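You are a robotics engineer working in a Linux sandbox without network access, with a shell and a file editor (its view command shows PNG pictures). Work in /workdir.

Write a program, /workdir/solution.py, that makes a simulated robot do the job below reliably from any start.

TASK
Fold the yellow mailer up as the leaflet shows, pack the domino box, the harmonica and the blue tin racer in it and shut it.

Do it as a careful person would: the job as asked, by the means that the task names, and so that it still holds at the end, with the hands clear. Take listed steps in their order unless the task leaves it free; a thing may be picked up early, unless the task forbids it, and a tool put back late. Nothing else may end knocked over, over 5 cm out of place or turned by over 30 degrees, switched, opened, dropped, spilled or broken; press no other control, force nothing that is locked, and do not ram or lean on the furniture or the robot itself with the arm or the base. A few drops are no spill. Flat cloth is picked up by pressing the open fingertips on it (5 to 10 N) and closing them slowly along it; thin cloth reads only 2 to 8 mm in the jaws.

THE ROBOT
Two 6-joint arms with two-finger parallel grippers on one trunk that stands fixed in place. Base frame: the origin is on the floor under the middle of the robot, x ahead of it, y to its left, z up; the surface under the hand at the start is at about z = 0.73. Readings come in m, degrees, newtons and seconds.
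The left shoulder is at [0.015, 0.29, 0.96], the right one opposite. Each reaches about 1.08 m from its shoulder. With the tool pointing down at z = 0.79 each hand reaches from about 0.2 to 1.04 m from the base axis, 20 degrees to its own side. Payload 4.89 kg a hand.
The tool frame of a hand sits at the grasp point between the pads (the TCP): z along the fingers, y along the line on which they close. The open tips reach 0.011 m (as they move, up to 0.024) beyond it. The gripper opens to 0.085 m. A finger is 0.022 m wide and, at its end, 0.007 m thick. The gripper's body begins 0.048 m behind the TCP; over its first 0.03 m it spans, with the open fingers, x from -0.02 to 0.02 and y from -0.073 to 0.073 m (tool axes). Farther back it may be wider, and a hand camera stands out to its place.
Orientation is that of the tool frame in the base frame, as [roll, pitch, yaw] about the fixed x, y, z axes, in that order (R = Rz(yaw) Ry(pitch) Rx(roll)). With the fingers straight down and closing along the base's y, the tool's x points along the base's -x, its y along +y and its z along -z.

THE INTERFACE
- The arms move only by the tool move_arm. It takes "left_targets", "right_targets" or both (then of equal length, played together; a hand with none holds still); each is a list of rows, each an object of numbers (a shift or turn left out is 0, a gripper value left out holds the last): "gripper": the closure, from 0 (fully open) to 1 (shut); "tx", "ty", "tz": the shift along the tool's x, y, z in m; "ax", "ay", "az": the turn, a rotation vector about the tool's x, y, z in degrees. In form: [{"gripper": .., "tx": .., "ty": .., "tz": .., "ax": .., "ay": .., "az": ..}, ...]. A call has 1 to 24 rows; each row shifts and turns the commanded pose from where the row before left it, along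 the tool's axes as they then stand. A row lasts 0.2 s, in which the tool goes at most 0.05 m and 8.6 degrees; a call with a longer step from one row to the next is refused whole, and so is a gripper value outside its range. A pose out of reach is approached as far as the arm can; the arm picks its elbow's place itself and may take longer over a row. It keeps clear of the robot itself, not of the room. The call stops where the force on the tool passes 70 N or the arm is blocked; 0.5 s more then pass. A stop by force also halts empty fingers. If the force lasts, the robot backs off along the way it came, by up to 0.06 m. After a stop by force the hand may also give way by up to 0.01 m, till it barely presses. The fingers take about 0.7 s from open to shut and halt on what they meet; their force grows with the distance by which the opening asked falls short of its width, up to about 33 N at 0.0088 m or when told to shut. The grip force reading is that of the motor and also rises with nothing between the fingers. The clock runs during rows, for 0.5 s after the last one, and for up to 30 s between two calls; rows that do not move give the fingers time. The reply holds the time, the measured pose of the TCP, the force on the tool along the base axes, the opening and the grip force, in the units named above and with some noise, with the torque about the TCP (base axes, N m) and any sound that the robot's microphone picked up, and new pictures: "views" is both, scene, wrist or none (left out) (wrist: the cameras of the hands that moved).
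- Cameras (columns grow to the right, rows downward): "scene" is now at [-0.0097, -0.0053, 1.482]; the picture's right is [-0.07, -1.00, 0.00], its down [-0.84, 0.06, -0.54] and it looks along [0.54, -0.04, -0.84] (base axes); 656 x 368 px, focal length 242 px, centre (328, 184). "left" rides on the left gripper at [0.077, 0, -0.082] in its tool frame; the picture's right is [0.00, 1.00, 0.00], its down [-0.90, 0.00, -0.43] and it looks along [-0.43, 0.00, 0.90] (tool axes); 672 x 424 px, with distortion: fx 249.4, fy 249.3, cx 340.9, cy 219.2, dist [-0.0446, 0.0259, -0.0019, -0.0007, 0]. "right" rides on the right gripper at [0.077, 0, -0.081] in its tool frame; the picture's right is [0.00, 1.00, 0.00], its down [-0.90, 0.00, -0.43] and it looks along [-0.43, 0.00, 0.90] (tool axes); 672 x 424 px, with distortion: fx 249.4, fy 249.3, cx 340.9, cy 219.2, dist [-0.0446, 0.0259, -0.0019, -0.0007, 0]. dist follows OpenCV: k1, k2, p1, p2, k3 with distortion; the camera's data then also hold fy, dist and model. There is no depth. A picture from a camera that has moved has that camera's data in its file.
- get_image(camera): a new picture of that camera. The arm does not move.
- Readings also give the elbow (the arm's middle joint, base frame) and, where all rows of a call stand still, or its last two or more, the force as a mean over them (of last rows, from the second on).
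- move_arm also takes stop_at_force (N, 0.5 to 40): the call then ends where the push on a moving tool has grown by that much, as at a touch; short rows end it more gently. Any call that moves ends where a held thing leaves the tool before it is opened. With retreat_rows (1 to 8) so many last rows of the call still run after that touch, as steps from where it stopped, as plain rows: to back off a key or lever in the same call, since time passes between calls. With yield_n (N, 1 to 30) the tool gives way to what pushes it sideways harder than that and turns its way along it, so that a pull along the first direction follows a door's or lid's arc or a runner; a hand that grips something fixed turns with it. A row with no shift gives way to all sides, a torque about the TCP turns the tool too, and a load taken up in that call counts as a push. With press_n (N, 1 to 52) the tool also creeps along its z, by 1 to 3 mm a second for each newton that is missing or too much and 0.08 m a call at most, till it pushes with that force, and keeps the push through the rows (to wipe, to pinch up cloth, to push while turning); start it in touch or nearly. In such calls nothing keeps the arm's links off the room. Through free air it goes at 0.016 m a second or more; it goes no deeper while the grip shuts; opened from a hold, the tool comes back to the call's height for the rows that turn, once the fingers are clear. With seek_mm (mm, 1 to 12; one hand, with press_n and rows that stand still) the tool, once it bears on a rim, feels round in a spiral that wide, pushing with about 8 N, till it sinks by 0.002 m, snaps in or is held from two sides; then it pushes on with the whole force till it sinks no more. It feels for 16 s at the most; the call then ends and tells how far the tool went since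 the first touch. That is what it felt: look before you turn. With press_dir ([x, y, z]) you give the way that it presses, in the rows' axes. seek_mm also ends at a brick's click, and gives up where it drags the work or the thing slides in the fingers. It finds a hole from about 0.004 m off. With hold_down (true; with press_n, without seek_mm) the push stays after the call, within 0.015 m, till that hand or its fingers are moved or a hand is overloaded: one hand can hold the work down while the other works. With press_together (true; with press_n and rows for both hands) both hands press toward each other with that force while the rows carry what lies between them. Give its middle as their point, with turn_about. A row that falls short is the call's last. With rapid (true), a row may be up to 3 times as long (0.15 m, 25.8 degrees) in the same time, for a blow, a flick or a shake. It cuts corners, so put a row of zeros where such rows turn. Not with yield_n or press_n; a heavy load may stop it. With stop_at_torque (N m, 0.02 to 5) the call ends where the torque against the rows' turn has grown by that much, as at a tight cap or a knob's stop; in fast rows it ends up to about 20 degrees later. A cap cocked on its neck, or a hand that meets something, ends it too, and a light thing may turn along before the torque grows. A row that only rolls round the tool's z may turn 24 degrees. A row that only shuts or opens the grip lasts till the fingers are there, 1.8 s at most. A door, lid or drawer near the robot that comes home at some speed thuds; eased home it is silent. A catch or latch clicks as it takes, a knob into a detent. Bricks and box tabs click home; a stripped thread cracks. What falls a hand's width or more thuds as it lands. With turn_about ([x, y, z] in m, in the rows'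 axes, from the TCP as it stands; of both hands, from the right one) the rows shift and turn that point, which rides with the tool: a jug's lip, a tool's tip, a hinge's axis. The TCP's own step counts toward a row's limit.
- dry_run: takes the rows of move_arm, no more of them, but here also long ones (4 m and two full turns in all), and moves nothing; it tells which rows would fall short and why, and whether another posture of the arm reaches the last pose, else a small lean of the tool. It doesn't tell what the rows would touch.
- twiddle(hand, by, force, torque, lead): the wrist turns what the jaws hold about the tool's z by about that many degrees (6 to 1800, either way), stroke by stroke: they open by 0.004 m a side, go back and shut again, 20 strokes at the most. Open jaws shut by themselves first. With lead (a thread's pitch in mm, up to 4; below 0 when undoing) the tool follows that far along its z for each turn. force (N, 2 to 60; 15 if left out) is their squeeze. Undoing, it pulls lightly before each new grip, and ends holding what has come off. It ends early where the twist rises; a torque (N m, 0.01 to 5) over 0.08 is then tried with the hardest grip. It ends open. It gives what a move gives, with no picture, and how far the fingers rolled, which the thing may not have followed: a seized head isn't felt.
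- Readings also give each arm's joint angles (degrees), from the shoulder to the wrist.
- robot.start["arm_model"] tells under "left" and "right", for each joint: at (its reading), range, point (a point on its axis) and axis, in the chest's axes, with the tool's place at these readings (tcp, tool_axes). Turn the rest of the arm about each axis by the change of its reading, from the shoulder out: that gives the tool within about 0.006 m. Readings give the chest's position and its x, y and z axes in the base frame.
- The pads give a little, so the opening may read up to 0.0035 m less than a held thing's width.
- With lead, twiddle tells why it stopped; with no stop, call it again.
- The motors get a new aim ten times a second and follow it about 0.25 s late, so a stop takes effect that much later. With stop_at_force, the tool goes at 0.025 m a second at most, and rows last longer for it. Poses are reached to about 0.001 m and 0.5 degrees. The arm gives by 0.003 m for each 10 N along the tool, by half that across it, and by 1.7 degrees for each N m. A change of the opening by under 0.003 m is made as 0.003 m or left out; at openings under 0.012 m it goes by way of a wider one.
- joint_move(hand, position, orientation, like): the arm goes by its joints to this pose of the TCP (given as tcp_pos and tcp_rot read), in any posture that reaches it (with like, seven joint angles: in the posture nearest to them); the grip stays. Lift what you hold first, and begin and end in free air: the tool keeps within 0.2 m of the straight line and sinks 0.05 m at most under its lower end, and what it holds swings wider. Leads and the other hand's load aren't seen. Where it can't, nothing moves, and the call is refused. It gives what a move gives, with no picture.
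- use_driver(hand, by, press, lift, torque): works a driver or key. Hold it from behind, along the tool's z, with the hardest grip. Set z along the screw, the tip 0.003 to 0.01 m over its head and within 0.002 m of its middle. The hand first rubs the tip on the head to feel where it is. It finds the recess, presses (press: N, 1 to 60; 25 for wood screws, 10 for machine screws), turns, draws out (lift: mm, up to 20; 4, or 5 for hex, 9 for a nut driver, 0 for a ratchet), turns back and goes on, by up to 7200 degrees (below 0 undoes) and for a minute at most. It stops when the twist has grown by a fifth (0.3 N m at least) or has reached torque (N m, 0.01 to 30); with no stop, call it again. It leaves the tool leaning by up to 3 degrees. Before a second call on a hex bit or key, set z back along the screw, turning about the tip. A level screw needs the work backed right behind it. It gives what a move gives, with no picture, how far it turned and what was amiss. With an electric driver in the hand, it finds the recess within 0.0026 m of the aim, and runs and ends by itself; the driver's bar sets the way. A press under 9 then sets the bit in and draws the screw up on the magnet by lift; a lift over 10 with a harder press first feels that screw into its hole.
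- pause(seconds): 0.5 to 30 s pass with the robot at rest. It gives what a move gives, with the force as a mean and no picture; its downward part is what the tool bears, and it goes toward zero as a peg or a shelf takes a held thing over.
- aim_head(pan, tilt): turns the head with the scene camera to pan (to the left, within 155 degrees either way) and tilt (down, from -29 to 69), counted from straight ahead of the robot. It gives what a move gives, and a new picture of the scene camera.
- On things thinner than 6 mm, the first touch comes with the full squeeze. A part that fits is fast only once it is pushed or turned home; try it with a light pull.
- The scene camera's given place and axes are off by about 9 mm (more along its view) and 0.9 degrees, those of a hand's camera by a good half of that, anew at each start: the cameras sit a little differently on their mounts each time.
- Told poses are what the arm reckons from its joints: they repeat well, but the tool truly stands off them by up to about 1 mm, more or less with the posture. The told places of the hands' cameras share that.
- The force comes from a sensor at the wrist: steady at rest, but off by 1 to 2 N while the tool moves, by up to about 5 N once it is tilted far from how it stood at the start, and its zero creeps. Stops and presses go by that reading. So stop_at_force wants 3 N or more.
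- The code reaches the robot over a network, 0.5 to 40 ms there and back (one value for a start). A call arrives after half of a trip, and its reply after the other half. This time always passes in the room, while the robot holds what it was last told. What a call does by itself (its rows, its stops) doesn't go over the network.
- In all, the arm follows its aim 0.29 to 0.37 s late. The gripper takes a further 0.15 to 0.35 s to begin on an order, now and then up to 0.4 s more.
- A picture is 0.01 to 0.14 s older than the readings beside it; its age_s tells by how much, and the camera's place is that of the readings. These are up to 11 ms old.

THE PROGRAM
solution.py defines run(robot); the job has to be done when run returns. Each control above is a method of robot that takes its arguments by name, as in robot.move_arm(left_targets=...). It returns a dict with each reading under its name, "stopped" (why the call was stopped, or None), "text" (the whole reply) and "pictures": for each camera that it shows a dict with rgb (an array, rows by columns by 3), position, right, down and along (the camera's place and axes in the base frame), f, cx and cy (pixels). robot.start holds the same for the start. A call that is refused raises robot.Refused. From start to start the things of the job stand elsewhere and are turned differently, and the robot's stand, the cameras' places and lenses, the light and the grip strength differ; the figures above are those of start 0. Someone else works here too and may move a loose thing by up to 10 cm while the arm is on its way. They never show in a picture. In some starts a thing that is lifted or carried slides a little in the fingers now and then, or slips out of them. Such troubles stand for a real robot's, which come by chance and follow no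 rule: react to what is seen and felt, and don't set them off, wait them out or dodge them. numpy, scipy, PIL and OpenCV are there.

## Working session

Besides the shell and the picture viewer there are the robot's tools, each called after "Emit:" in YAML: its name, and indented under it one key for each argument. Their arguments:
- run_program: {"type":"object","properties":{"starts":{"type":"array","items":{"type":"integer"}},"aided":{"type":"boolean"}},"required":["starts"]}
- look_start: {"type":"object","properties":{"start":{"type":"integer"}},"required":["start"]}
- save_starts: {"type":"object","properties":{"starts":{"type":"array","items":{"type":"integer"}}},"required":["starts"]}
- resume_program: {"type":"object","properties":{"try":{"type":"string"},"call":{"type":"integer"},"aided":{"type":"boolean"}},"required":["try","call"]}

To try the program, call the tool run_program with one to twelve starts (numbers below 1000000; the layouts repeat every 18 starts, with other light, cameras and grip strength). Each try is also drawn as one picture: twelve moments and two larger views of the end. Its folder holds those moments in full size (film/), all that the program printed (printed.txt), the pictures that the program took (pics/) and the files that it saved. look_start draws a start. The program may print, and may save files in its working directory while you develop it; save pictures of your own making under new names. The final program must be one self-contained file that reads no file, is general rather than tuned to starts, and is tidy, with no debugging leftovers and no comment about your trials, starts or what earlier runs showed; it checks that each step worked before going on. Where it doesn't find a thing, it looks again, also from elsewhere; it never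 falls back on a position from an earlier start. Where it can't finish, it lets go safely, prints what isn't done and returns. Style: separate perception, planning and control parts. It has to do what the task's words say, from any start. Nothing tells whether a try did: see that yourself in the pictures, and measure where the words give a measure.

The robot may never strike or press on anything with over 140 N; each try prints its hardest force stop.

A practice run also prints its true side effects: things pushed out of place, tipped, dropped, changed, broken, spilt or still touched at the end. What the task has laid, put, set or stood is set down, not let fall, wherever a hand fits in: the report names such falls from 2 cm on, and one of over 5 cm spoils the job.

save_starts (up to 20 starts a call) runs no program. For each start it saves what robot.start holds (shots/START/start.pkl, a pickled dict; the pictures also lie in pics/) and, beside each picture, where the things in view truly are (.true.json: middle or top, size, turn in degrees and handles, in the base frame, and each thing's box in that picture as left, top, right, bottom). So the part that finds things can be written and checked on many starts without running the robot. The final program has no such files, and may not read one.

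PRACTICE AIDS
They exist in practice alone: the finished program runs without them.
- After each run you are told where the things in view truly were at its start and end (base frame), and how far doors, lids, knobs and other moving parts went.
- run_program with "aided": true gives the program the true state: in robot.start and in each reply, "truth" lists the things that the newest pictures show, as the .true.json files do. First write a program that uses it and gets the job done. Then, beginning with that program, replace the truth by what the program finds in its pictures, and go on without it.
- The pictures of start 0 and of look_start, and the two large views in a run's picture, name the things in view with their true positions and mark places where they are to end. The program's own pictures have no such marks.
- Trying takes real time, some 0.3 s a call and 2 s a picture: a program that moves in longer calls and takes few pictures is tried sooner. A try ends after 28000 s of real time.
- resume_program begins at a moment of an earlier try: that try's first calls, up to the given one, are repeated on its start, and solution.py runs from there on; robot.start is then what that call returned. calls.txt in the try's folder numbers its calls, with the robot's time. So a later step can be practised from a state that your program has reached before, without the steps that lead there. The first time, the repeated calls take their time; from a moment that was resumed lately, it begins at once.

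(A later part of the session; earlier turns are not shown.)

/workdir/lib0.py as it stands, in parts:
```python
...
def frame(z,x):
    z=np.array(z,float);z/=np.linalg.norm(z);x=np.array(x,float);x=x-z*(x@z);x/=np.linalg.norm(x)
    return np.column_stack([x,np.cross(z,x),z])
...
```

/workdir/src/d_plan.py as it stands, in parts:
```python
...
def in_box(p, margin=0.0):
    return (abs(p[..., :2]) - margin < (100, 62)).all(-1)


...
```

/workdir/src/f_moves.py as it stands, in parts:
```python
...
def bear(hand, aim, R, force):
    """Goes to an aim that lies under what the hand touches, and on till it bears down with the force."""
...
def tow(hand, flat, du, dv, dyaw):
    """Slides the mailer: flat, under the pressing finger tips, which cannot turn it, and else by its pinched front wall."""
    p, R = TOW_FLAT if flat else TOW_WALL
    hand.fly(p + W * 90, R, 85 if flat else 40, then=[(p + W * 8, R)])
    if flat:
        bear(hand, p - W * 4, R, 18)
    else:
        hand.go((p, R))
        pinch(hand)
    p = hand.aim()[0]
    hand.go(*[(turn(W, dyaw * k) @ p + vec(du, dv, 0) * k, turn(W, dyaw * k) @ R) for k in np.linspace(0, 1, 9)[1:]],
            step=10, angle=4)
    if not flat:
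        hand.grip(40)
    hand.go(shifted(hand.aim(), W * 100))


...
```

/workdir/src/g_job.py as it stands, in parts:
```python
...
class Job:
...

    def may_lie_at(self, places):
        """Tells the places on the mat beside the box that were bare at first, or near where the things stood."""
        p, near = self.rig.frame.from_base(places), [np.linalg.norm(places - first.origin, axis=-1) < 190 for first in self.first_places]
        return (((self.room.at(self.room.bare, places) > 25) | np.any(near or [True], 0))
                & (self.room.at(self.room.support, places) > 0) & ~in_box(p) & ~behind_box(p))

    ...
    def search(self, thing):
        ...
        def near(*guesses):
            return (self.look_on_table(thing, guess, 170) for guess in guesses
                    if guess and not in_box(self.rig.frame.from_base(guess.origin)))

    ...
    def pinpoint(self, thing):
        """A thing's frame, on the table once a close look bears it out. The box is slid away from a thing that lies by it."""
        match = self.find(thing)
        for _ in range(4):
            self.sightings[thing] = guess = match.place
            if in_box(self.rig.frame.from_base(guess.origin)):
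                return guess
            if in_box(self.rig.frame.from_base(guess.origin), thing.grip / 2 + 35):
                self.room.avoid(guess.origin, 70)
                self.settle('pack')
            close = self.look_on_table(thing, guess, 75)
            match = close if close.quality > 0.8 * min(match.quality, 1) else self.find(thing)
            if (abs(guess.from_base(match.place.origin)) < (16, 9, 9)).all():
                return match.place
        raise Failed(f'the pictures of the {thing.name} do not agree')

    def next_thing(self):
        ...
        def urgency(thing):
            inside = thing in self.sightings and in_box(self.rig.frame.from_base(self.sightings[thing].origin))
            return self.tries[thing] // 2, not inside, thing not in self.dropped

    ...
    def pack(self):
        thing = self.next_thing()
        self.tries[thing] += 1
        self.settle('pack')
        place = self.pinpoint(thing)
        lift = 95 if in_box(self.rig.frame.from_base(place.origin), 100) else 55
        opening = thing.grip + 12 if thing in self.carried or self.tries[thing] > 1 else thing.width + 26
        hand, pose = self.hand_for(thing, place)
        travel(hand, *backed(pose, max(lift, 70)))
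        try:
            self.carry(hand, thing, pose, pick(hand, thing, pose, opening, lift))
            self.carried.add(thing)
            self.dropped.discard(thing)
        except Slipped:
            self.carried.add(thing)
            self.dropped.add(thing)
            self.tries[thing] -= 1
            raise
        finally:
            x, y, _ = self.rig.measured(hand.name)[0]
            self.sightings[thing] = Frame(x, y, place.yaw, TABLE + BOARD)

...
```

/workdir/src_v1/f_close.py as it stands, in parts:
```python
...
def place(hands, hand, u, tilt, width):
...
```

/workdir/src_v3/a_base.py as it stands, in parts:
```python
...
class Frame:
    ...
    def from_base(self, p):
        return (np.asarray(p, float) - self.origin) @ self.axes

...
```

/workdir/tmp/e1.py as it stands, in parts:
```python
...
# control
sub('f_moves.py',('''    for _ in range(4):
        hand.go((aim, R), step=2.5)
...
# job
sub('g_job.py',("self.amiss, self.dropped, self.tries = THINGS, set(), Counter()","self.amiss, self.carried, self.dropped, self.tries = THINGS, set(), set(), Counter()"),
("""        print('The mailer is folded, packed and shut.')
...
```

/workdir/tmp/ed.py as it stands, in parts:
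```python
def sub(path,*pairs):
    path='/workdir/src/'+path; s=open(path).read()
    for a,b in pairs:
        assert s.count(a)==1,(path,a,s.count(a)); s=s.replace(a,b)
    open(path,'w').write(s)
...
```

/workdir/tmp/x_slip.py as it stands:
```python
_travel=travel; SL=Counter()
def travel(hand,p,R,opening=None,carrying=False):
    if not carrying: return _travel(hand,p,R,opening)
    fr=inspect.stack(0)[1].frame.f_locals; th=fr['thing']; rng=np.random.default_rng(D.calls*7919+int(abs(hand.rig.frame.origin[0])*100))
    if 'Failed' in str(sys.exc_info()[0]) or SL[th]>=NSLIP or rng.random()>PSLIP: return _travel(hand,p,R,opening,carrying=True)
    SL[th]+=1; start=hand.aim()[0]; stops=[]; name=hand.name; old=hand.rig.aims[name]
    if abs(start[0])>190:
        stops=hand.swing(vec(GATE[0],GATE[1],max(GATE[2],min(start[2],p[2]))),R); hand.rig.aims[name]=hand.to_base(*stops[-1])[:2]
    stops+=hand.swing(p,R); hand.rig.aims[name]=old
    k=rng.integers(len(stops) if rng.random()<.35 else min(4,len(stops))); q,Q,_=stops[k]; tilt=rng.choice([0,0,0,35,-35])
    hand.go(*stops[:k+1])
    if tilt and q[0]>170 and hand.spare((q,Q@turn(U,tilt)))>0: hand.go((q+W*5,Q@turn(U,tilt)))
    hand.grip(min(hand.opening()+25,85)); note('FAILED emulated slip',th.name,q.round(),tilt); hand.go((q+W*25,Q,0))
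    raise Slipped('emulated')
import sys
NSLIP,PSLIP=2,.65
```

View /workdir/tmp/a.png

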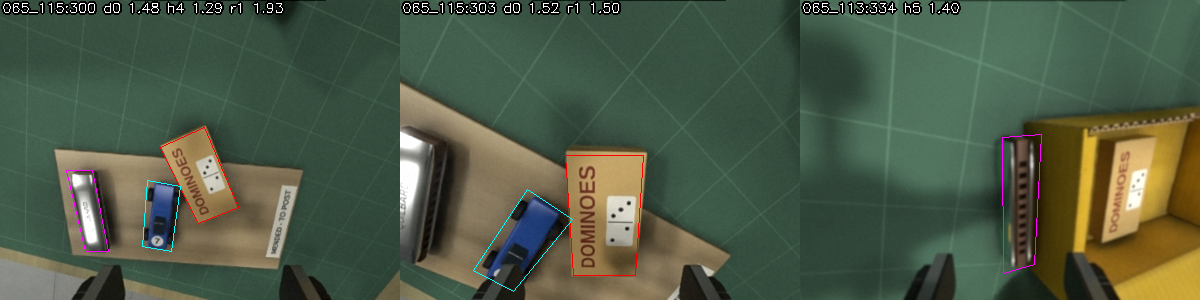

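```bash
cd /workdir/tmp; python3 - <<'P'
from ed import *
sub('g_job.py',("""        lift = 95 if in_box(self.rig.frame.from_base(place.origin), 100) else 55
        opening = thing.grip + 12 if thing in self.carried or self.tries[thing] > 1 else thing.width + 26
""","""        lift = 95 if self.by_box(place, 100) else 55
        opening = thing.width + (26 if self.tries[thing] % 2 and not self.by_box(place) else 12)
"""),
("""    def may_lie_at(self, places):""","""    def by_box(self, place, margin=0.0):
        return in_box(self.rig.frame.from_base(place.origin), margin)

    def may_lie_at(self, places):"""),
("""for guess in guesses
                    if guess and not in_box(self.rig.frame.from_base(guess.origin)))""","""for guess in guesses if guess and not self.by_box(guess))"""),
("            if in_box(self.rig.frame.from_base(guess.origin)):\n","            if self.by_box(guess):\n"),
("if in_box(self.rig.frame.from_base(guess.origin), thing.grip / 2 + 35):","if self.by_box(guess, thing.grip / 2 + 35):"),
("thing in self.sightings and in_box(self.rig.frame.from_base(self.sightings[thing].origin))","thing in self.sightings and self.by_box(self.sightings[thing])"),
("""        p, near = self.rig.frame.from_base(places), [np""","""        p = self.rig.frame.from_base(places)
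        near = [np"""))
sub('f_moves.py',("bear(hand, p - W * 4, R, 18)","bear(hand, p - W * 6, R, 25)"))
s=open('x_slip.py').read()
s=s.replace("rng.random()<.35","rng.random()<.5").replace("NSLIP,PSLIP=2,.65","NSLIP,PSLIP=1,.8")
open('x_slip.py','w').write(s)
P
cd ..; (cat tmp/x_slip.py; echo "run=dev()") | ./mk.sh
```

```text
(no output)
```

Emit:
run_program:
  starts: [119,120,122,123,125,128]
  aided: true

```text
start 119: the program ran to its end; ended at 983 s after 600 calls; force stops 0; side effects: racer was dropped, not set down; blue tin racer was let fall 7 cm into its place; picture: runs/066_start119/film.png
truly, at the start (base frame, m): yellow mailer middle [0.428, 0.097, 0.731], turned -99.0 degrees; domino box middle [0.529, -0.254, 0.748], turned -107.0 degrees; yellow mailer inside top [0.432, 0.096, 0.733], turned -99.0 degrees; harmonica middle [0.689, -0.312, 0.748], turned -106.0 degrees; blue tin racer middle [0.614, -0.285, 0.748], turned -116.0 degrees; yellow mailer left lid wing middle [0.631, 0.183, 0.731], turned to 0.0 degrees (shut 90.0, open 0.0); yellow mailer lid middle [0.613, 0.068, 0.731], turned to -0.0 degrees (shut 90.0, open 0.0); yellow mailer left back ear middle [0.54, 0.208, 0.731], turned to 0.0 degrees (shut 90.0, open 0.0); yellow mailer back wall middle [0.522, 0.082, 0.731], turned to -0.0 degrees (shut 90.0, open 0.0); yellow mailer tuck flap middle [0.7, 0.055, 0.731], turned to -0.0 degrees (shut 90.0, open 0.0); posting board middle [0.595, -0.278, 0.734], turned -110.0 degrees; yellow mailer right lid wing middle [0.596, -0.047, 0.731], turned to 0.0 degrees (shut 90.0, open 0.0); yellow mailer left outer wall middle [0.449, 0.231, 0.731], turned to 0.0 degrees (shut 90.0, open 0.0); yellow mailer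 left wall top middle [0.455, 0.267, 0.731], turned to 0.0 degrees (shut 90.0, open 0.0); yellow mailer right back ear middle [0.501, -0.043, 0.731], turned to 0.0 degrees (shut 90.0, open 0.0); yellow mailer left inner wall middle [0.46, 0.301, 0.731], turned to 0.0 degrees (shut 90.0, open 0.0)
truly, at the end (base frame, m): yellow mailer middle [0.429, 0.053, 0.731], turned -92.0 degrees; domino box middle [0.433, 0.066, 0.743], turned -174.0 degrees; yellow mailer inside top [0.433, 0.053, 0.733], turned -92.0 degrees; harmonica middle [0.428, 0.115, 0.743], turned 179.0 degrees; blue tin racer middle [0.413, -0.021, 0.743], turned 173.0 degrees; yellow mailer lid middle [0.533, 0.05, 0.839], turned to -44.2 degrees (shut 90.0, open 0.0); yellow mailer tuck flap middle [0.594, 0.048, 0.903], turned to 4.6 degrees (shut 90.0, open 0.0); yellow mailer left lid wing middle [0.537, 0.166, 0.84], turned to 0.3 degrees (shut 90.0, open 0.0); yellow mailer back wall middle [0.49, 0.051, 0.764], turned to 89.3 degrees (shut 90.0, open 0.0); yellow mailer right lid wing middle [0.53, -0.066, 0.839], turned to -1.1 degrees (shut 90.0, open 0.0); yellow mailer left wall top middle [0.432, 0.153, 0.796], turned to 90.9 degrees (shut 90.0, open 0.0); yellow mailer right wall top middle [0.425, -0.047, 0.797], turned to 77.1 degrees (shut 90.0, open 0.0); yellow mailer left inner wall middle [0.432, 0.149, 0.764], turned to 88.5 degrees (shut 90.0, open 0.0); yellow mailer left outer wall middle [0.432, 0.157, 0.764], turned to 89.6 degrees (shut 90.0, open 0.0); yellow mailer front wall middle [0.367, 0.055, 0.764], turned to 89.5 degrees (shut 90.0, open 0.0); yellow mailer right inner wall middle [0.426, -0.044, 0.766], turned to 103.0 degrees (shut 90.0, open 0.0)
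truly, parts that move: yellow mailer left lid wing turns from 90 (shut) to 0 (open) degrees: 0 at the start, 0 to 0.5 on the way, 0.3 at the end; yellow mailer lid turns from 90 (shut) to 0 (open) degrees: -0 at the start, -82.7 to 6.4 on the way, -44.2 at the end; yellow mailer left back ear turns from 90 (shut) to 0 (open) degrees: 0 at the start, -72.2 to 153 on the way, 89.5 at the end; yellow mailer back wall turns from 90 (shut) to 0 (open) degrees: -0 at the start, -0.1 to 159.2 on the way, 89.3 at the end; yellow mailer tuck flap turns from 90 (shut) to 0 (open) degrees: -0 at the start, -31.5 to 90.3 on the way, 4.6 at the end; yellow mailer right lid wing turns from 90 (shut) to 0 (open) degrees: 0 at the start, -3.7 to 0.5 on the way, -1.1 at the end; yellow mailer left outer wall turns from 90 (shut) to 0 (open) degrees: 0 at the start, -0.1 to 90.4 on the way, 89.6 at the end; yellow mailer left wall top turns from 90 (shut) to 0 (open) degrees: 0 at the start, -3.7 to 92.4 on the way, 90.9 at the end
packing: emulated
packing: the thing is no longer between the fingers
packing: emulated
packing: emulated
packing: the fingers did not shut on it
packing: the fingers did not shut on it
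packing: the fingers did not shut on it
packing: the fingers did not shut on it
packing: the fingers did not shut on it
packing: the fingers did not shut on it
packing: the fingers did not shut on it
packing: the fingers did not shut on it
packing: the fingers did not shut on it
packing: the fingers did not shut on it
Not done: packing, the right wing, the left wing, the tuck flap, shutting the lid
Not packed: racer

start 120: the program ran to its end; ended at 944 s after 506 calls; force stops 0; side effects: none; picture: runs/066_start120/film.png
truly, at the start (base frame, m): yellow mailer middle [0.499, 0.193, 0.731], turned -91.0 degrees; domino box middle [0.557, -0.182, 0.748], turned 93.0 degrees; yellow mailer inside top [0.503, 0.193, 0.733], turned -91.0 degrees; harmonica middle [0.387, -0.182, 0.748], turned 94.0 degrees; blue tin racer middle [0.467, -0.182, 0.748], turned 84.0 degrees; yellow mailer left lid wing middle [0.688, 0.307, 0.731], turned to 0.0 degrees (shut 90.0, open 0.0); yellow mailer left back ear middle [0.594, 0.319, 0.731], turned to 0.0 degrees (shut 90.0, open 0.0); yellow mailer lid middle [0.685, 0.191, 0.731], turned to -0.0 degrees (shut 90.0, open 0.0); yellow mailer tuck flap middle [0.774, 0.189, 0.731], turned to -0.0 degrees (shut 90.0, open 0.0); mailer leaflet middle [0.956, 0.237, 0.863], turned -105.0 degrees; yellow mailer back wall middle [0.593, 0.192, 0.731], turned to -0.0 degrees (shut 90.0, open 0.0); posting board middle [0.487, -0.182, 0.734], turned 90.0 degrees; yellow mailer left outer wall middle [0.501, 0.329, 0.731], turned to 0.0 degrees (shut 90.0, open 0.0); yellow mailer left wall top middle [0.502, 0.365, 0.731], turned to 0.0 degrees (shut 90.0, open 0.0); yellow mailer left inner wall middle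 [0.502, 0.401, 0.731], turned to 0.0 degrees (shut 90.0, open 0.0); yellow mailer right lid wing middle [0.685, 0.074, 0.731], turned to 0.0 degrees (shut 90.0, open 0.0)
truly, at the end (base frame, m): yellow mailer left wall top middle [0.492, 0.296, 0.797], turned to 90.3 degrees (shut 90.0, open 0.0); yellow mailer right wall top middle [0.487, 0.095, 0.797], turned to 89.4 degrees (shut 90.0, open 0.0); yellow mailer left lid wing middle [0.492, 0.288, 0.771], turned to 89.1 degrees (shut 90.0, open 0.0); yellow mailer right lid wing middle [0.487, 0.103, 0.771], turned to 89.1 degrees (shut 90.0, open 0.0); yellow mailer left outer wall middle [0.492, 0.299, 0.764], turned to 89.6 degrees (shut 90.0, open 0.0); yellow mailer right outer wall middle [0.486, 0.092, 0.764], turned to 89.6 degrees (shut 90.0, open 0.0); yellow mailer left inner wall middle [0.492, 0.292, 0.764], turned to 89.1 degrees (shut 90.0, open 0.0); yellow mailer right inner wall middle [0.487, 0.099, 0.765], turned to 90.0 degrees (shut 90.0, open 0.0); yellow mailer lid middle [0.49, 0.196, 0.795], turned to 90.4 degrees (shut 90.0, open 0.0); yellow mailer back wall middle [0.55, 0.194, 0.764], turned to 91.0 degrees (shut 90.0, open 0.0); yellow mailer tuck flap middle [0.431, 0.197, 0.765], turned to 89.2 degrees (shut 90.0, open 0.0); yellow mailer front wall middle [0.428, 0.197, 0.764], turned to 89.4 degrees (shut 90.0, open 0.0); posting board middle [0.486, -0.183, 0.734], turned 90.0 degrees
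truly, parts that move: yellow mailer left lid wing turns from 90 (shut) to 0 (open) degrees: 0 at the start, 0 to 146.9 on the way, 89.1 at the end; yellow mailer left back ear turns from 90 (shut) to 0 (open) degrees: 0 at the start, -73.1 to 152.4 on the way, 89.6 at the end; yellow mailer lid turns from 90 (shut) to 0 (open) degrees: -0 at the start, -82.7 to 90.4 on the way, 90.4 at the end; yellow mailer tuck flap turns from 90 (shut) to 0 (open) degrees: -0 at the start, -31.3 to 108.2 on the way, 89.2 at the end; yellow mailer back wall turns from 90 (shut) to 0 (open) degrees: -0 at the start, -0.1 to 159.5 on the way, 91 at the end; yellow mailer left outer wall turns from 90 (shut) to 0 (open) degrees: 0 at the start, -0.1 to 90.4 on the way, 89.6 at the end; yellow mailer left wall top turns from 90 (shut) to 0 (open) degrees: 0 at the start, -3.2 to 92.6 on the way, 90.3 at the end; yellow mailer left inner wall turns from 90 (shut) to 0 (open) degrees: 0 at the start, 0 to 129.5 on the way, 89.1 at the end
packing: emulated
packing: emulated
packing: the thing slipped from the fingers
The mailer is folded, packed and shut.

start 122: the program ran to its end; ended at 166 s after 100 calls; force stops 6, the hardest at 70 N; side effects: none; picture: runs/066_start122/film.png
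truly, at the start (base frame, m): yellow mailer middle [0.44, 0.213, 0.731], turned -91.0 degrees; domino box middle [0.547, -0.209, 0.748], turned -55.0 degrees; yellow mailer inside top [0.444, 0.213, 0.733], turned -91.0 degrees; harmonica middle [0.692, -0.12, 0.748], turned -54.0 degrees; blue tin racer middle [0.624, -0.162, 0.748], turned -64.0 degrees; yellow mailer left lid wing middle [0.628, 0.327, 0.731], turned to 0.0 degrees (shut 90.0, open 0.0); yellow mailer left back ear middle [0.534, 0.339, 0.731], turned to 0.0 degrees (shut 90.0, open 0.0); yellow mailer tuck flap middle [0.715, 0.21, 0.731], turned to -0.0 degrees (shut 90.0, open 0.0); mailer leaflet middle [0.902, 0.213, 0.863], turned -85.0 degrees; yellow mailer lid middle [0.626, 0.211, 0.731], turned to -0.0 degrees (shut 90.0, open 0.0); posting board middle [0.607, -0.173, 0.734], turned -58.0 degrees; yellow mailer back wall middle [0.534, 0.212, 0.731], turned to -0.0 degrees (shut 90.0, open 0.0); yellow mailer left wall top middle [0.442, 0.384, 0.731], turned to 0.0 degrees (shut 90.0, open 0.0); yellow mailer left inner wall middle [0.442, 0.42, 0.731], turned to 0.0 degrees (shut 90.0, open 0.0); yellow mailer left outer wall middle [0.441, 0.349, 0.731], turned to 0.0 degrees (shut 90.0, open 0.0); yellow mailer right lid wing middle [0.626, 0.094, 0.731], turned to 0.0 degrees (shut 90.0, open 0.0)
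truly, at the end (base frame, m): yellow mailer middle [0.447, 0.18, 0.731], turned -89.0 degrees; domino box middle [0.547, -0.209, 0.748], turned -55.0 degrees; yellow mailer inside top [0.451, 0.18, 0.733], turned -89.0 degrees; harmonica middle [0.692, -0.12, 0.748], turned -54.0 degrees; blue tin racer middle [0.624, -0.162, 0.748], turned -64.0 degrees; yellow mailer left wall top middle [0.444, 0.351, 0.732], turned to -0.1 degrees (shut 90.0, open 0.0); yellow mailer left inner wall middle [0.444, 0.387, 0.732], turned to -0.2 degrees (shut 90.0, open 0.0); yellow mailer right wall top middle [0.45, 0.008, 0.732], turned to -0.1 degrees (shut 90.0, open 0.0); yellow mailer right inner wall middle [0.45, -0.028, 0.732], turned to -0.0 degrees (shut 90.0, open 0.0); yellow mailer right outer wall middle [0.449, 0.044, 0.732], turned to 0.1 degrees (shut 90.0, open 0.0); yellow mailer left outer wall middle [0.445, 0.316, 0.732], turned to 0.5 degrees (shut 90.0, open 0.0); yellow mailer right back ear middle [0.542, 0.054, 0.732], turned to 0.3 degrees (shut 90.0, open 0.0); yellow mailer left back ear middle [0.538, 0.309, 0.732], turned to 0.0 degrees (shut 90.0, open 0.0); yellow mailer right front ear middle [0.356, 0.051, 0.732], turned to 0.3 degrees (shut 90.0, open 0.0); yellow mailer left front ear middle [0.352, 0.306, 0.732], turned to 0.0 degrees (shut 90.0, open 0.0); yellow mailer left lid wing middle [0.632, 0.299, 0.732], turned to 0.0 degrees (shut 90.0, open 0.0)
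truly, parts that move: yellow mailer left lid wing turns from 90 (shut) to 0 (open) degrees: 0 at the start, 0 to 0 on the way, 0 at the end; yellow mailer left back ear turns from 90 (shut) to 0 (open) degrees: 0 at the start, 0 to 0 on the way, 0 at the end; yellow mailer tuck flap turns from 90 (shut) to 0 (open) degrees: -0 at the start, -0 to -0 on the way, 0 at the end; yellow mailer lid turns from 90 (shut) to 0 (open) degrees: -0 at the start, -0 to -0 on the way, -0 at the end; yellow mailer back wall turns from 90 (shut) to 0 (open) degrees: -0 at the start, -0 to -0 on the way, 0 at the end; yellow mailer left wall top turns from 90 (shut) to 0 (open) degrees: 0 at the start, -0.1 to 0 on the way, -0.1 at the end; yellow mailer left inner wall turns from 90 (shut) to 0 (open) degrees: 0 at the start, -0.2 to 0 on the way, -0.2 at the end; yellow mailer left outer wall turns from 90 (shut) to 0 (open) degrees: 0 at the start, 0 to 0.5 on the way, 0.5 at the end
the front wall: stopped in row 4 (left hand): the force on the tool passed its limit at 70 N (the readings are from after the stop); the commanded pose is now the measured one
the front wall: stopped in row 5 (left hand): the force on the tool passed its limit at 70 N (the readings are from after the stop); the commanded pose is now the measured one
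the front wall: stopped in row 3 (left hand): the force on the tool passed its limit at 70 N (the readings are from after the stop); the commanded pose is now the measured one
the front wall: stopped in row 8 (left hand): the force on the tool passed its limit at 70 N (the readings are from after the stop); the commanded pose is now the measured one
the front wall: stopped in row 6 (left hand): the force on the tool passed its limit at 70 N (the readings are from after the stop); the commanded pose is now the measured one
the front wall: stopped in row 4 (left hand): the force on the tool passed its limit at 70 N (the readings are from after the stop); the commanded pose is now the measured one
Not done: the front wall, lifting the lid, the back wall, the right ears, the left ears, the left side wall, the right side wall, packing, the right wing, the left wing, the tuck flap, shutting the lid
Not packed: domino box, harmonica, racer

start 123: the program ran to its end; ended at 941 s after 508 calls; force stops 1, the hardest at 70 N; side effects: none; picture: runs/066_start123/film.png
truly, at the start (base frame, m): yellow mailer middle [0.346, 0.202, 0.731], turned -74.0 degrees; domino box middle [0.497, -0.097, 0.748], turned 111.0 degrees; yellow mailer inside top [0.35, 0.203, 0.733], turned -74.0 degrees; harmonica middle [0.335, -0.149, 0.748], turned 112.0 degrees; blue tin racer middle [0.411, -0.125, 0.748], turned 102.0 degrees; yellow mailer left lid wing middle [0.495, 0.364, 0.731], turned to 0.0 degrees (shut 90.0, open 0.0); yellow mailer tuck flap middle [0.611, 0.276, 0.731], turned to -0.0 degrees (shut 90.0, open 0.0); yellow mailer lid middle [0.526, 0.252, 0.731], turned to -0.0 degrees (shut 90.0, open 0.0); yellow mailer left back ear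 middle [0.401, 0.35, 0.731], turned to 0.0 degrees (shut 90.0, open 0.0); mailer leaflet middle [0.834, 0.18, 0.863], turned -103.0 degrees; yellow mailer back wall middle [0.437, 0.227, 0.731], turned to -0.0 degrees (shut 90.0, open 0.0); yellow mailer right lid wing middle [0.558, 0.141, 0.731], turned to 0.0 degrees (shut 90.0, open 0.0); yellow mailer left outer wall middle [0.31, 0.333, 0.731], turned to 0.0 degrees (shut 90.0, open 0.0); posting board middle [0.43, -0.118, 0.734], turned 108.0 degrees; yellow mailer left wall top middle [0.3, 0.368, 0.731], turned to 0.0 degrees (shut 90.0, open 0.0); yellow mailer left inner wall middle [0.29, 0.402, 0.731], turned to 0.0 degrees (shut 90.0, open 0.0)
truly, at the end (base frame, m): yellow mailer left wall top middle [0.407, 0.344, 0.797], turned to 89.8 degrees (shut 90.0, open 0.0); yellow mailer right wall top middle [0.448, 0.148, 0.797], turned to 89.7 degrees (shut 90.0, open 0.0); yellow mailer left lid wing middle [0.409, 0.337, 0.771], turned to 89.0 degrees (shut 90.0, open 0.0); yellow mailer left outer wall middle [0.407, 0.348, 0.764], turned to 89.6 degrees (shut 90.0, open 0.0); yellow mailer right lid wing middle [0.447, 0.156, 0.771], turned to 89.0 degrees (shut 90.0, open 0.0); yellow mailer right outer wall middle [0.449, 0.145, 0.764], turned to 89.6 degrees (shut 90.0, open 0.0); yellow mailer left inner wall middle [0.408, 0.341, 0.765], turned to 89.5 degrees (shut 90.0, open 0.0); yellow mailer right inner wall middle [0.448, 0.152, 0.765], turned to 89.7 degrees (shut 90.0, open 0.0); yellow mailer left front ear middle [0.374, 0.337, 0.763], turned to 89.5 degrees (shut 90.0, open 0.0); yellow mailer right front ear middle [0.415, 0.141, 0.763], turned to 89.6 degrees (shut 90.0, open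 0.0); yellow mailer lid middle [0.428, 0.246, 0.796], turned to 89.8 degrees (shut 90.0, open 0.0); yellow mailer back wall middle [0.488, 0.259, 0.764], turned to 91.0 degrees (shut 90.0, open 0.0); yellow mailer tuck flap middle [0.37, 0.234, 0.766], turned to 89.9 degrees (shut 90.0, open 0.0); yellow mailer front wall middle [0.367, 0.234, 0.764], turned to 89.4 degrees (shut 90.0, open 0.0); posting board middle [0.43, -0.118, 0.734], turned 108.0 degrees; mailer leaflet middle [0.834, 0.18, 0.863], turned -103.0 degrees
truly, parts that move: yellow mailer left lid wing turns from 90 (shut) to 0 (open) degrees: 0 at the start, 0 to 146.9 on the way, 89 at the end; yellow mailer tuck flap turns from 90 (shut) to 0 (open) degrees: -0 at the start, -31.6 to 107.6 on the way, 89.9 at the end; yellow mailer lid turns from 90 (shut) to 0 (open) degrees: -0 at the start, -82.4 to 89.8 on the way, 89.8 at the end; yellow mailer left back ear turns from 90 (shut) to 0 (open) degrees: 0 at the start, -72.5 to 154.8 on the way, 89.6 at the end; yellow mailer back wall turns from 90 (shut) to 0 (open) degrees: -0 at the start, -0.1 to 159.3 on the way, 91 at the end; yellow mailer right lid wing turns from 90 (shut) to 0 (open) degrees: 0 at the start, -3.8 to 146.9 on the way, 89 at the end; yellow mailer left outer wall turns from 90 (shut) to 0 (open) degrees: 0 at the start, 0 to 90.5 on the way, 89.6 at the end; yellow mailer left wall top turns from 90 (shut) to 0 (open) degrees: 0 at the start, -3.2 to 92 on the way, 89.8 at the end
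packing: emulated
packing: the thing slipped from the fingers
The mailer is folded, packed and shut.

start 125: the program ran to its end; ended at 909 s after 486 calls; force stops 0; side effects: none; picture: runs/066_start125/film.png
truly, at the start (base frame, m): yellow mailer middle [0.417, 0.101, 0.731], turned -89.0 degrees; domino box middle [0.452, -0.212, 0.748], turned -88.0 degrees; yellow mailer inside top [0.421, 0.101, 0.733], turned -89.0 degrees; harmonica middle [0.622, -0.214, 0.748], turned -87.0 degrees; blue tin racer middle [0.542, -0.213, 0.748], turned -97.0 degrees; yellow mailer left lid wing middle [0.602, 0.22, 0.731], turned to 0.0 degrees (shut 90.0, open 0.0); yellow mailer left back ear middle [0.507, 0.23, 0.731], turned to 0.0 degrees (shut 90.0, open 0.0); yellow mailer back wall middle [0.511, 0.102, 0.731], turned to -0.0 degrees (shut 90.0, open 0.0); yellow mailer lid middle [0.603, 0.104, 0.731], turned to -0.0 degrees (shut 90.0, open 0.0); yellow mailer left outer wall middle [0.415, 0.237, 0.731], turned to 0.0 degrees (shut 90.0, open 0.0); yellow mailer left wall top middle [0.414, 0.273, 0.731], turned to 0.0 degrees (shut 90.0, open 0.0); yellow mailer left inner wall middle [0.414, 0.308, 0.731], turned to 0.0 degrees (shut 90.0, open 0.0); yellow mailer tuck flap middle [0.692, 0.105, 0.731], turned to -0.0 degrees (shut 90.0, open 0.0); yellow mailer left front ear middle [0.322, 0.227, 0.731], turned to -0.0 degrees (shut 90.0, open 0.0); yellow mailer right lid wing middle [0.606, -0.012, 0.731], turned to 0.0 degrees (shut 90.0, open 0.0); yellow mailer right back ear middle [0.511, -0.025, 0.731], turned to 0.0 degrees (shut 90.0, open 0.0)
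truly, at the end (base frame, m): yellow mailer left wall top middle [0.44, 0.24, 0.796], turned to 90.6 degrees (shut 90.0, open 0.0); yellow mailer right wall top middle [0.443, 0.039, 0.796], turned to 90.7 degrees (shut 90.0, open 0.0); yellow mailer right lid wing middle [0.443, 0.047, 0.771], turned to 89.1 degrees (shut 90.0, open 0.0); yellow mailer left lid wing middle [0.441, 0.232, 0.771], turned to 89.1 degrees (shut 90.0, open 0.0); yellow mailer right outer wall middle [0.443, 0.036, 0.764], turned to 89.6 degrees (shut 90.0, open 0.0); yellow mailer left outer wall middle [0.44, 0.243, 0.764], turned to 89.6 degrees (shut 90.0, open 0.0); yellow mailer right inner wall middle [0.443, 0.043, 0.764], turned to 88.7 degrees (shut 90.0, open 0.0); yellow mailer left inner wall middle [0.44, 0.236, 0.764], turned to 88.8 degrees (shut 90.0, open 0.0); yellow mailer lid middle [0.442, 0.14, 0.795], turned to 90.6 degrees (shut 90.0, open 0.0); yellow mailer back wall middle [0.503, 0.14, 0.764], turned to 90.9 degrees (shut 90.0, open 0.0); posting board middle [0.522, -0.213, 0.734], turned -91.0 degrees; yellow mailer tuck flap middle [0.383, 0.139, 0.764], turned to 89.0 degrees (shut 90.0, open 0.0); yellow mailer front wall middle [0.38, 0.139, 0.764], turned to 89.5 degrees (shut 90.0, open 0.0); mailer leaflet middle [0.829, -0.02, 0.863], turned -95.0 degrees; buggy body middle [0.55, 0.711, 0.746], turned -90.0 degrees
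truly, parts that move: yellow mailer left lid wing turns from 90 (shut) to 0 (open) degrees: 0 at the start, 0 to 147.6 on the way, 89.1 at the end; yellow mailer left back ear turns from 90 (shut) to 0 (open) degrees: 0 at the start, -71.5 to 153.9 on the way, 89.6 at the end; yellow mailer back wall turns from 90 (shut) to 0 (open) degrees: -0 at the start, -0.1 to 159 on the way, 90.9 at the end; yellow mailer lid turns from 90 (shut) to 0 (open) degrees: -0 at the start, -82.7 to 90.6 on the way, 90.6 at the end; yellow mailer left outer wall turns from 90 (shut) to 0 (open) degrees: 0 at the start, -0.1 to 90.4 on the way, 89.6 at the end; yellow mailer left wall top turns from 90 (shut) to 0 (open) degrees: 0 at the start, -3.1 to 92.5 on the way, 90.6 at the end; yellow mailer left inner wall turns from 90 (shut) to 0 (open) degrees: 0 at the start, 0 to 124.6 on the way, 88.8 at the end; yellow mailer tuck flap turns from 90 (shut) to 0 (open) degrees: -0 at the start, -30.6 to 108.3 on the way, 89 at the end
packing: emulated
packing: emulated
The mailer is folded, packed and shut.

start 128: the program ran to its end; ended at 1043 s after 584 calls; force stops 3, the hardest at 70 N; side effects: none; picture: runs/066_start128/film.png
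truly, at the start (base frame, m): yellow mailer middle [0.412, 0.2, 0.731], turned -100.0 degrees; domino box middle [0.67, -0.196, 0.748], turned 62.0 degrees; yellow mailer inside top [0.416, 0.2, 0.733], turned -100.0 degrees; harmonica middle [0.525, -0.108, 0.748], turned 63.0 degrees; blue tin racer middle [0.593, -0.149, 0.748], turned 53.0 degrees; yellow mailer left lid wing middle [0.617, 0.281, 0.731], turned to 0.0 degrees (shut 90.0, open 0.0); yellow mailer left back ear middle [0.526, 0.309, 0.731], turned to 0.0 degrees (shut 90.0, open 0.0); posting board middle [0.61, -0.16, 0.734], turned 59.0 degrees; yellow mailer lid middle [0.595, 0.167, 0.731], turned to -0.0 degrees (shut 90.0, open 0.0); yellow mailer tuck flap middle [0.682, 0.151, 0.731], turned to -0.0 degrees (shut 90.0, open 0.0); mailer leaflet middle [0.899, 0.173, 0.863], turned -87.0 degrees; yellow mailer left wall top middle [0.443, 0.37, 0.731], turned to 0.0 degrees (shut 90.0, open 0.0); yellow mailer left inner wall middle [0.449, 0.404, 0.731], turned to 0.0 degrees (shut 90.0, open 0.0); yellow mailer back wall middle [0.504, 0.183, 0.731], turned to -0.0 degrees (shut 90.0, open 0.0); yellow mailer left outer wall middle [0.436, 0.334, 0.731], turned to 0.0 degrees (shut 90.0, open 0.0); yellow mailer right lid wing middle [0.575, 0.052, 0.731], turned to 0.0 degrees (shut 90.0, open 0.0)
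truly, at the end (base frame, m): yellow mailer right wall top middle [0.403, 0.101, 0.796], turned to 90.4 degrees (shut 90.0, open 0.0); yellow mailer left wall top middle [0.415, 0.301, 0.797], turned to 87.8 degrees (shut 90.0, open 0.0); yellow mailer right lid wing middle [0.404, 0.109, 0.77], turned to 89.1 degrees (shut 90.0, open 0.0); yellow mailer right outer wall middle [0.403, 0.097, 0.764], turned to 89.6 degrees (shut 90.0, open 0.0); yellow mailer left lid wing middle [0.415, 0.293, 0.77], turned to 89.1 degrees (shut 90.0, open 0.0); yellow mailer left outer wall middle [0.415, 0.304, 0.764], turned to 89.6 degrees (shut 90.0, open 0.0); yellow mailer right inner wall middle [0.403, 0.105, 0.764], turned to 89.0 degrees (shut 90.0, open 0.0); yellow mailer left inner wall middle [0.415, 0.297, 0.765], turned to 91.6 degrees (shut 90.0, open 0.0); yellow mailer lid middle [0.409, 0.201, 0.795], turned to 90.9 degrees (shut 90.0, open 0.0); yellow mailer back wall middle [0.47, 0.197, 0.764], turned to 90.8 degrees (shut 90.0, open 0.0); yellow mailer tuck flap middle [0.35, 0.204, 0.764], turned to 88.7 degrees (shut 90.0, open 0.0); yellow mailer front wall middle [0.347, 0.204, 0.764], turned to 89.5 degrees (shut 90.0, open 0.0); posting board middle [0.61, -0.16, 0.734], turned 59.0 degrees
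truly, parts that move: yellow mailer left lid wing turns from 90 (shut) to 0 (open) degrees: 0 at the start, 0 to 147.4 on the way, 89.1 at the end; yellow mailer left back ear turns from 90 (shut) to 0 (open) degrees: 0 at the start, -72.7 to 153.4 on the way, 89.6 at the end; yellow mailer lid turns from 90 (shut) to 0 (open) degrees: -0 at the start, -83.1 to 90.9 on the way, 90.9 at the end; yellow mailer tuck flap turns from 90 (shut) to 0 (open) degrees: -0 at the start, -31.4 to 105.2 on the way, 88.7 at the end; yellow mailer left wall top turns from 90 (shut) to 0 (open) degrees: 0 at the start, -3.4 to 90.1 on the way, 87.8 at the end; yellow mailer left inner wall turns from 90 (shut) to 0 (open) degrees: 0 at the start, 0 to 130.9 on the way, 91.6 at the end; yellow mailer back wall turns from 90 (shut) to 0 (open) degrees: -0 at the start, -0.1 to 159.4 on the way, 90.8 at the end; yellow mailer left outer wall turns from 90 (shut) to 0 (open) degrees: 0 at the start, -0.1 to 90.4 on the way, 89.6 at the end
the left side wall: stopped in row 2 (left hand): the force on the tool passed its limit at 70 N (the readings are from after the stop); the commanded pose is now the measured one
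the right side wall: stopped in row 1 (left hand): the force on the tool passed its limit at 70 N (the readings are from after the stop); the commanded pose is now the measured one
packing: emulated
packing: emulated
packing: emulated
The mailer is folded, packed and shut.
```

```bash
cd /workdir; c(){ sed -E 's/ +/ /g; s/the force on the tool//; s/\[ /[/g' | cut -c1-${1:-135}; }; grep -E "^(#(1[6-9]|[23][0-9]) |== #(2|3)[0-9] )" runs/066_start122/log.txt | c; echo; for s in 128 123; do grep -E "^#" runs/066_start$s/log.txt | grep -B3 "passed its" | c 150; done
```

```text
#16 retire 36 r [-692. 42.3 250. ] e [0.5 0.7 0. ] 0.2 F [1. 0. 0.] w0.0/18 
#17 tow 39 l [-0. -4.3 1.8] e [-0. 0.2 0.2] 0.3 F [-1. 0. 1.] w84.9/0 
#18 bear 41 l [-0.5 -4. -6.5] e [-0.5 0.5 5.9] 0.4 F [1. -5. 18.] w85.6/1 tab 241.6,0.9 
#19 bear 42 l [-0.6 -4. -6.6] e [-0.6 0.5 8.5] 0.4 F [1. -6. 25.] w85.6/1 tab 241.6,0.9 
#20 tow 43 l [-4. -2.2 -6.4] e [0. 0. 0.] 0.0 F [0. 0. 3.] w85.6/0 stopped in row 4 (left hand):  passed its limit a 
#21 withdraw 44 l [3.8 -2.2 -6.2] e [-0.2 -0. 0.2] 0.0 F [-2. 0. 2.] w85.6/0 
#22 withdraw 45 l [3.7 -2.2 -6.2] e [-0.2 -0. 0.2] 0.1 F [-1. 0. 1.] w85.6/1 
#23 withdraw 48 l [4.8 13.1 159.7] e [0.2 0.2 -0.3] 0.1 F [-1. 0. -1.] w84.9/0 
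#24 withdraw 48 r [692. 42.4 250. ] e [0.1 0. 0. ] 0.0 F [0. -0. 0.] w0.0/18 
#25 wait_at 50 l [185.1 40.2 184.6] e [0.1 0.2 -0.4] 0.2 F [0. -0. -1.] w0.0/18 
#26 wait_at 54 r [185.2 39.6 184.4] e [0.2 -0.4 -0.6] 0.2 F [1. -0. 0.] w0.0/17 
== #29 front_is_up at 441,212,-91 moved 2.1 err [0.5 0.2] -0.2 bare 0 cpu 0.2 front=-0/0
#30 retire 58 r [-691.2 39.5 251.4] e [-0.1 0.2 1.4] 0.2 F [1. -0. -0.] w0.0/18 
#31 tow 61 l [-0.2 -4.3 1.7] e [-0.2 0.2 0.1] 0.2 F [-0. -0. 1.] w85.3/0 
#32 bear 63 l [-0. -4.1 -6.5] e [-0. 0.4 5.9] 0.3 F [2. -4. 19.] w85.6/1 tab 241.6,1.9 
#33 bear 63 l [-0. -4.1 -6.6] e [-0. 0.4 8.2] 0.4 F [2. -7. 26.] w85.6/1 tab 241.6,1.9 
#34 tow 65 l [-7.1 0.6 -6.4] e [0. 0. 0.] 0.0 F [1. 1. 2.] w86.5/1 stopped in row 5 (left hand):  passed its limit a 
#35 withdraw 66 l [7. 0.6 -6.4] e [-0.1 -0. 0. ] 0.2 F [-1. 1. 2.] w85.9/1 
#36 withdraw 67 l [7. 0.6 -6.4] e [-0.1 -0. 0. ] 0.2 F [-1. 1. 2.] w85.9/1 
#37 withdraw 69 l [7.4 15.1 158.9] e [-0.7 -0.5 -1.1] 0.1 F [-1. 0. -1.] w85.3/0 
#38 withdraw 70 r [691.2 39.5 251.4] e [0. -0.1 0.1] 0.0 F [0. 0. -0.] w0.0/18 
#39 wait_at 72 l [185.2 40.1 183.9] e [0.2 0.1 -1.1] 0.4 F [1. 0. -1.] w0.0/13 

#204 lock_side 427 l [101.2 -25.5 17.8] e [0.5 -0.5 0.8] 0.2 F [1. 0. 1.] w9.2/27 tab 96.6,2.7 inn-=115
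#205 bear 430 l [101.3 -25. 11.2] e [0.1 3.5 14.2] 0.4 F [-2. 2. 42.] w9.2/27 tab 96.6,1.2 top-=78 inn-=102
#206 bear 431 l [101.2 -23.9 8.6] e [-0. 4.6 17.1] 1.1 F [-1. -5. 45.] w9.2/27 tab 96.6,0.2 top-=86 inn-=95 front=88
#207 bear 433 l [102.2 -22. 7.8] e [0. 0. 0.] 0.0 F [-1. -2. 2.] w9.6/26 tab 96.6,-0.3 stopped in row 2 (left hand):  passed its limit a top-=90 inn-=
--
#245 turn_side_ 503 r [91.8 -0.5 34.8] e [-2.7 -0.5 2.7] 0.7 F [-7. 1. 4.] w22.8/4 tab 73.0,12.5 top+=16 inn+=139
#246 lock_side 505 r [96.5 -23.6 18.8] e [-1.5 1.4 1.8] 0.6 F [-5. 3. 3.] w18.0/2 tab 89.3,5.1 top+=45 inn+=127
#247 lock_side 506 r [98.3 -23.9 18. ] e [-1.7 1.1 1. ] 0.5 F [-6. 3. 1.] w18.0/4 tab 91.6,4.5 top+=49
#248 lock_side 507 r [98.2 -24.8 17.1] e [0. 0. 0.] 0.0 F [2. 1. 3.] w10.0/9 tab 95.9,3.5 stopped in row 1 (left hand):  passed its limit a top+=57 in
```

```bash
cd /workdir; c(){ sed -E 's/ +/ /g; s/the force on the tool//; s/\[ /[/g' | cut -c1-${1:-135}; }; cat runs/06[56]*/log.txt | grep "heard" | sort | uniq -c | sort -rn | head -5; grep -E "top\+=|click" runs/066_start119/log.txt | tail -7 | c 150; echo; sed -n '/emulated slip racer/,$p' runs/066_start119/log.txt | grep -E "^(FAILED|=- .*see|#[0-9]+ pick)" | head -8 | c 140; grep -B4 "no longer" runs/066_start119/log.txt | c 130;  grep -B2 "thing slipped" runs/066_start12[03]/log.txt | grep "#[0-9]* [a-z]* *[0-9]" | cut -c28- | c 110; grep -E "^== #[0-9]+ settle" runs/066_start128/log.txt | head -2 | c; grep -c "" runs/066_start123/log.txt; grep "passed its" runs/066_start123/log.txt | c
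```

```text
     22    >> move_arm heard: click, click
      3    >> move_arm heard: thud
      1    >> move_arm heard: thud | stopped in row 4 (right hand): the held thing left the tool
      1    >> move_arm heard: thud | stopped in row 10 (right hand): the held thing left the tool
#235 bear 490 r [101. -24.3 9.4] e [-0.2 4.2 12.4] 0.9 F [6. 1. 31.] w9.6/12 tab 96.6,0.8 inn+=99 top+=81
#236 bear 492 r [101. -24. 8.1] e [-0.2 4.5 17.1] 1.4 F [7. -0. 46.] w9.6/12 tab 96.6,-0.1 inn+=92 top+=88
#237 bear 493 r [101. -24. 7.8] e [-0.2 4.5 20.6] 1.5 F [9. -3. 57.] w9.6/12 tab 96.6,-0.3 inn+=90 top+=90
#241 bear 500 r [99.1 -23.9 7.6] e [-2.1 4.6 16.6] 1.8 F [3. -4. 44.] w14.9/0 tab 96.6,-0.6 top+=91
== #251 wall_is_locked at 434,119,-93 moved 1.5 err [0.5 -0.8] -0.1 bare 0 cpu 0.4 front=91/89 back=89/89 out+=90/90 top+=96/91 inn+=90/88
#422 pick 753 r [72.2 -0.5 13.1] e [-0.4 0.1 0.4] 0.1 F [-1. -0. 0.] w48.0/0 inn+=91 top+=88
#450 pick 791 r [72.8 -2.1 12.7] e [-0.8 -0.5 0.1] 0.3 F [0. 0. 3.] w48.4/0 inn+=94 top+=85

FAILED emulated slip racer [34. 3. 98.] 0
FAILED #392 packing emulated
=- #399 see r90 d0 q1.5 (-12,3,-81) e-1,1 | h4 q1.4 (-57,-6,-89) e3,3 | r1 q2.4 (72,1,89) e-1,1 t172
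=- #403 see r90 d0 q1.5 (-12,3,-81) e-1,1 | h4 q1.4 (-57,-6,-89) e3,3 | r1 q2.4 (72,1,89) e-1,1 t172
#405 pick 731 r [39.7 1.1 75.2] e [-0.2 -1. -0.9] 0.4 F [-1. 0. 1.] w48.0/0 
#406 pick 734 r [67.8 1.7 13. ] e [-1.7 0.4 0.4] 0.3 F [-1. -1. 1.] w47.5/0 
#407 pick 736 r [65.7 2.3 17.8] e [-3.8 1. 5.2] 0.3 F [-2. -0. 10.] w0.8/14 
FAILED #407 packing the fingers did not shut on it
#288 travel 568 r [224.4 -10. 114.2] e [0. 0. 0.] 0.0 F [-0. -1. -0.] w33.6/2 stopped in row 10 (right hand): the held thing left 
#289 travel 570 r [355.7 102.2 100.5] e [0.2 0.5 -0.4] 0.1 F [-1. -1. -1.] w0.0/16 
 >> move_arm stopped in row 20 (right hand):  changed by as much as was asked; the commanded pose now lies on the row's line, as f
#290 lower 575 r [355.7 101.8 7.8] e [0. 0. 0.] 0.0 F [-0. 0. 0.] w0.0/11 stopped in row 20 (right hand):  changed by as mu 
FAILED #290 packing the thing is no longer between the fingers
369 travel 694 r [108.6 -1.9 104. ] e [0. 0. 0.] 0.0 F [0. -1. -1.] w0.0/32 stopped in row 4 (right hand): the
367 pick 685 r [392. -37.4 69. ] e [0. 0. 0.] 0.0 F [0. -0. -1.] w0.0/20 stopped in row 3 (right hand): the he
== #25 settle at 458,194,-100 moved 2.2 err [0.7 -0.5] 0.4 bare 0 cpu 0.1 
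== #123 settle at 387,219,-95 moved 1.6 err [0.8 -0.4] -0.1 bare 16 cpu 0.1 
446
 >> move_arm stopped in row 5 (left hand):  passed its limit at 70 N (the readings are from after the stop)
```

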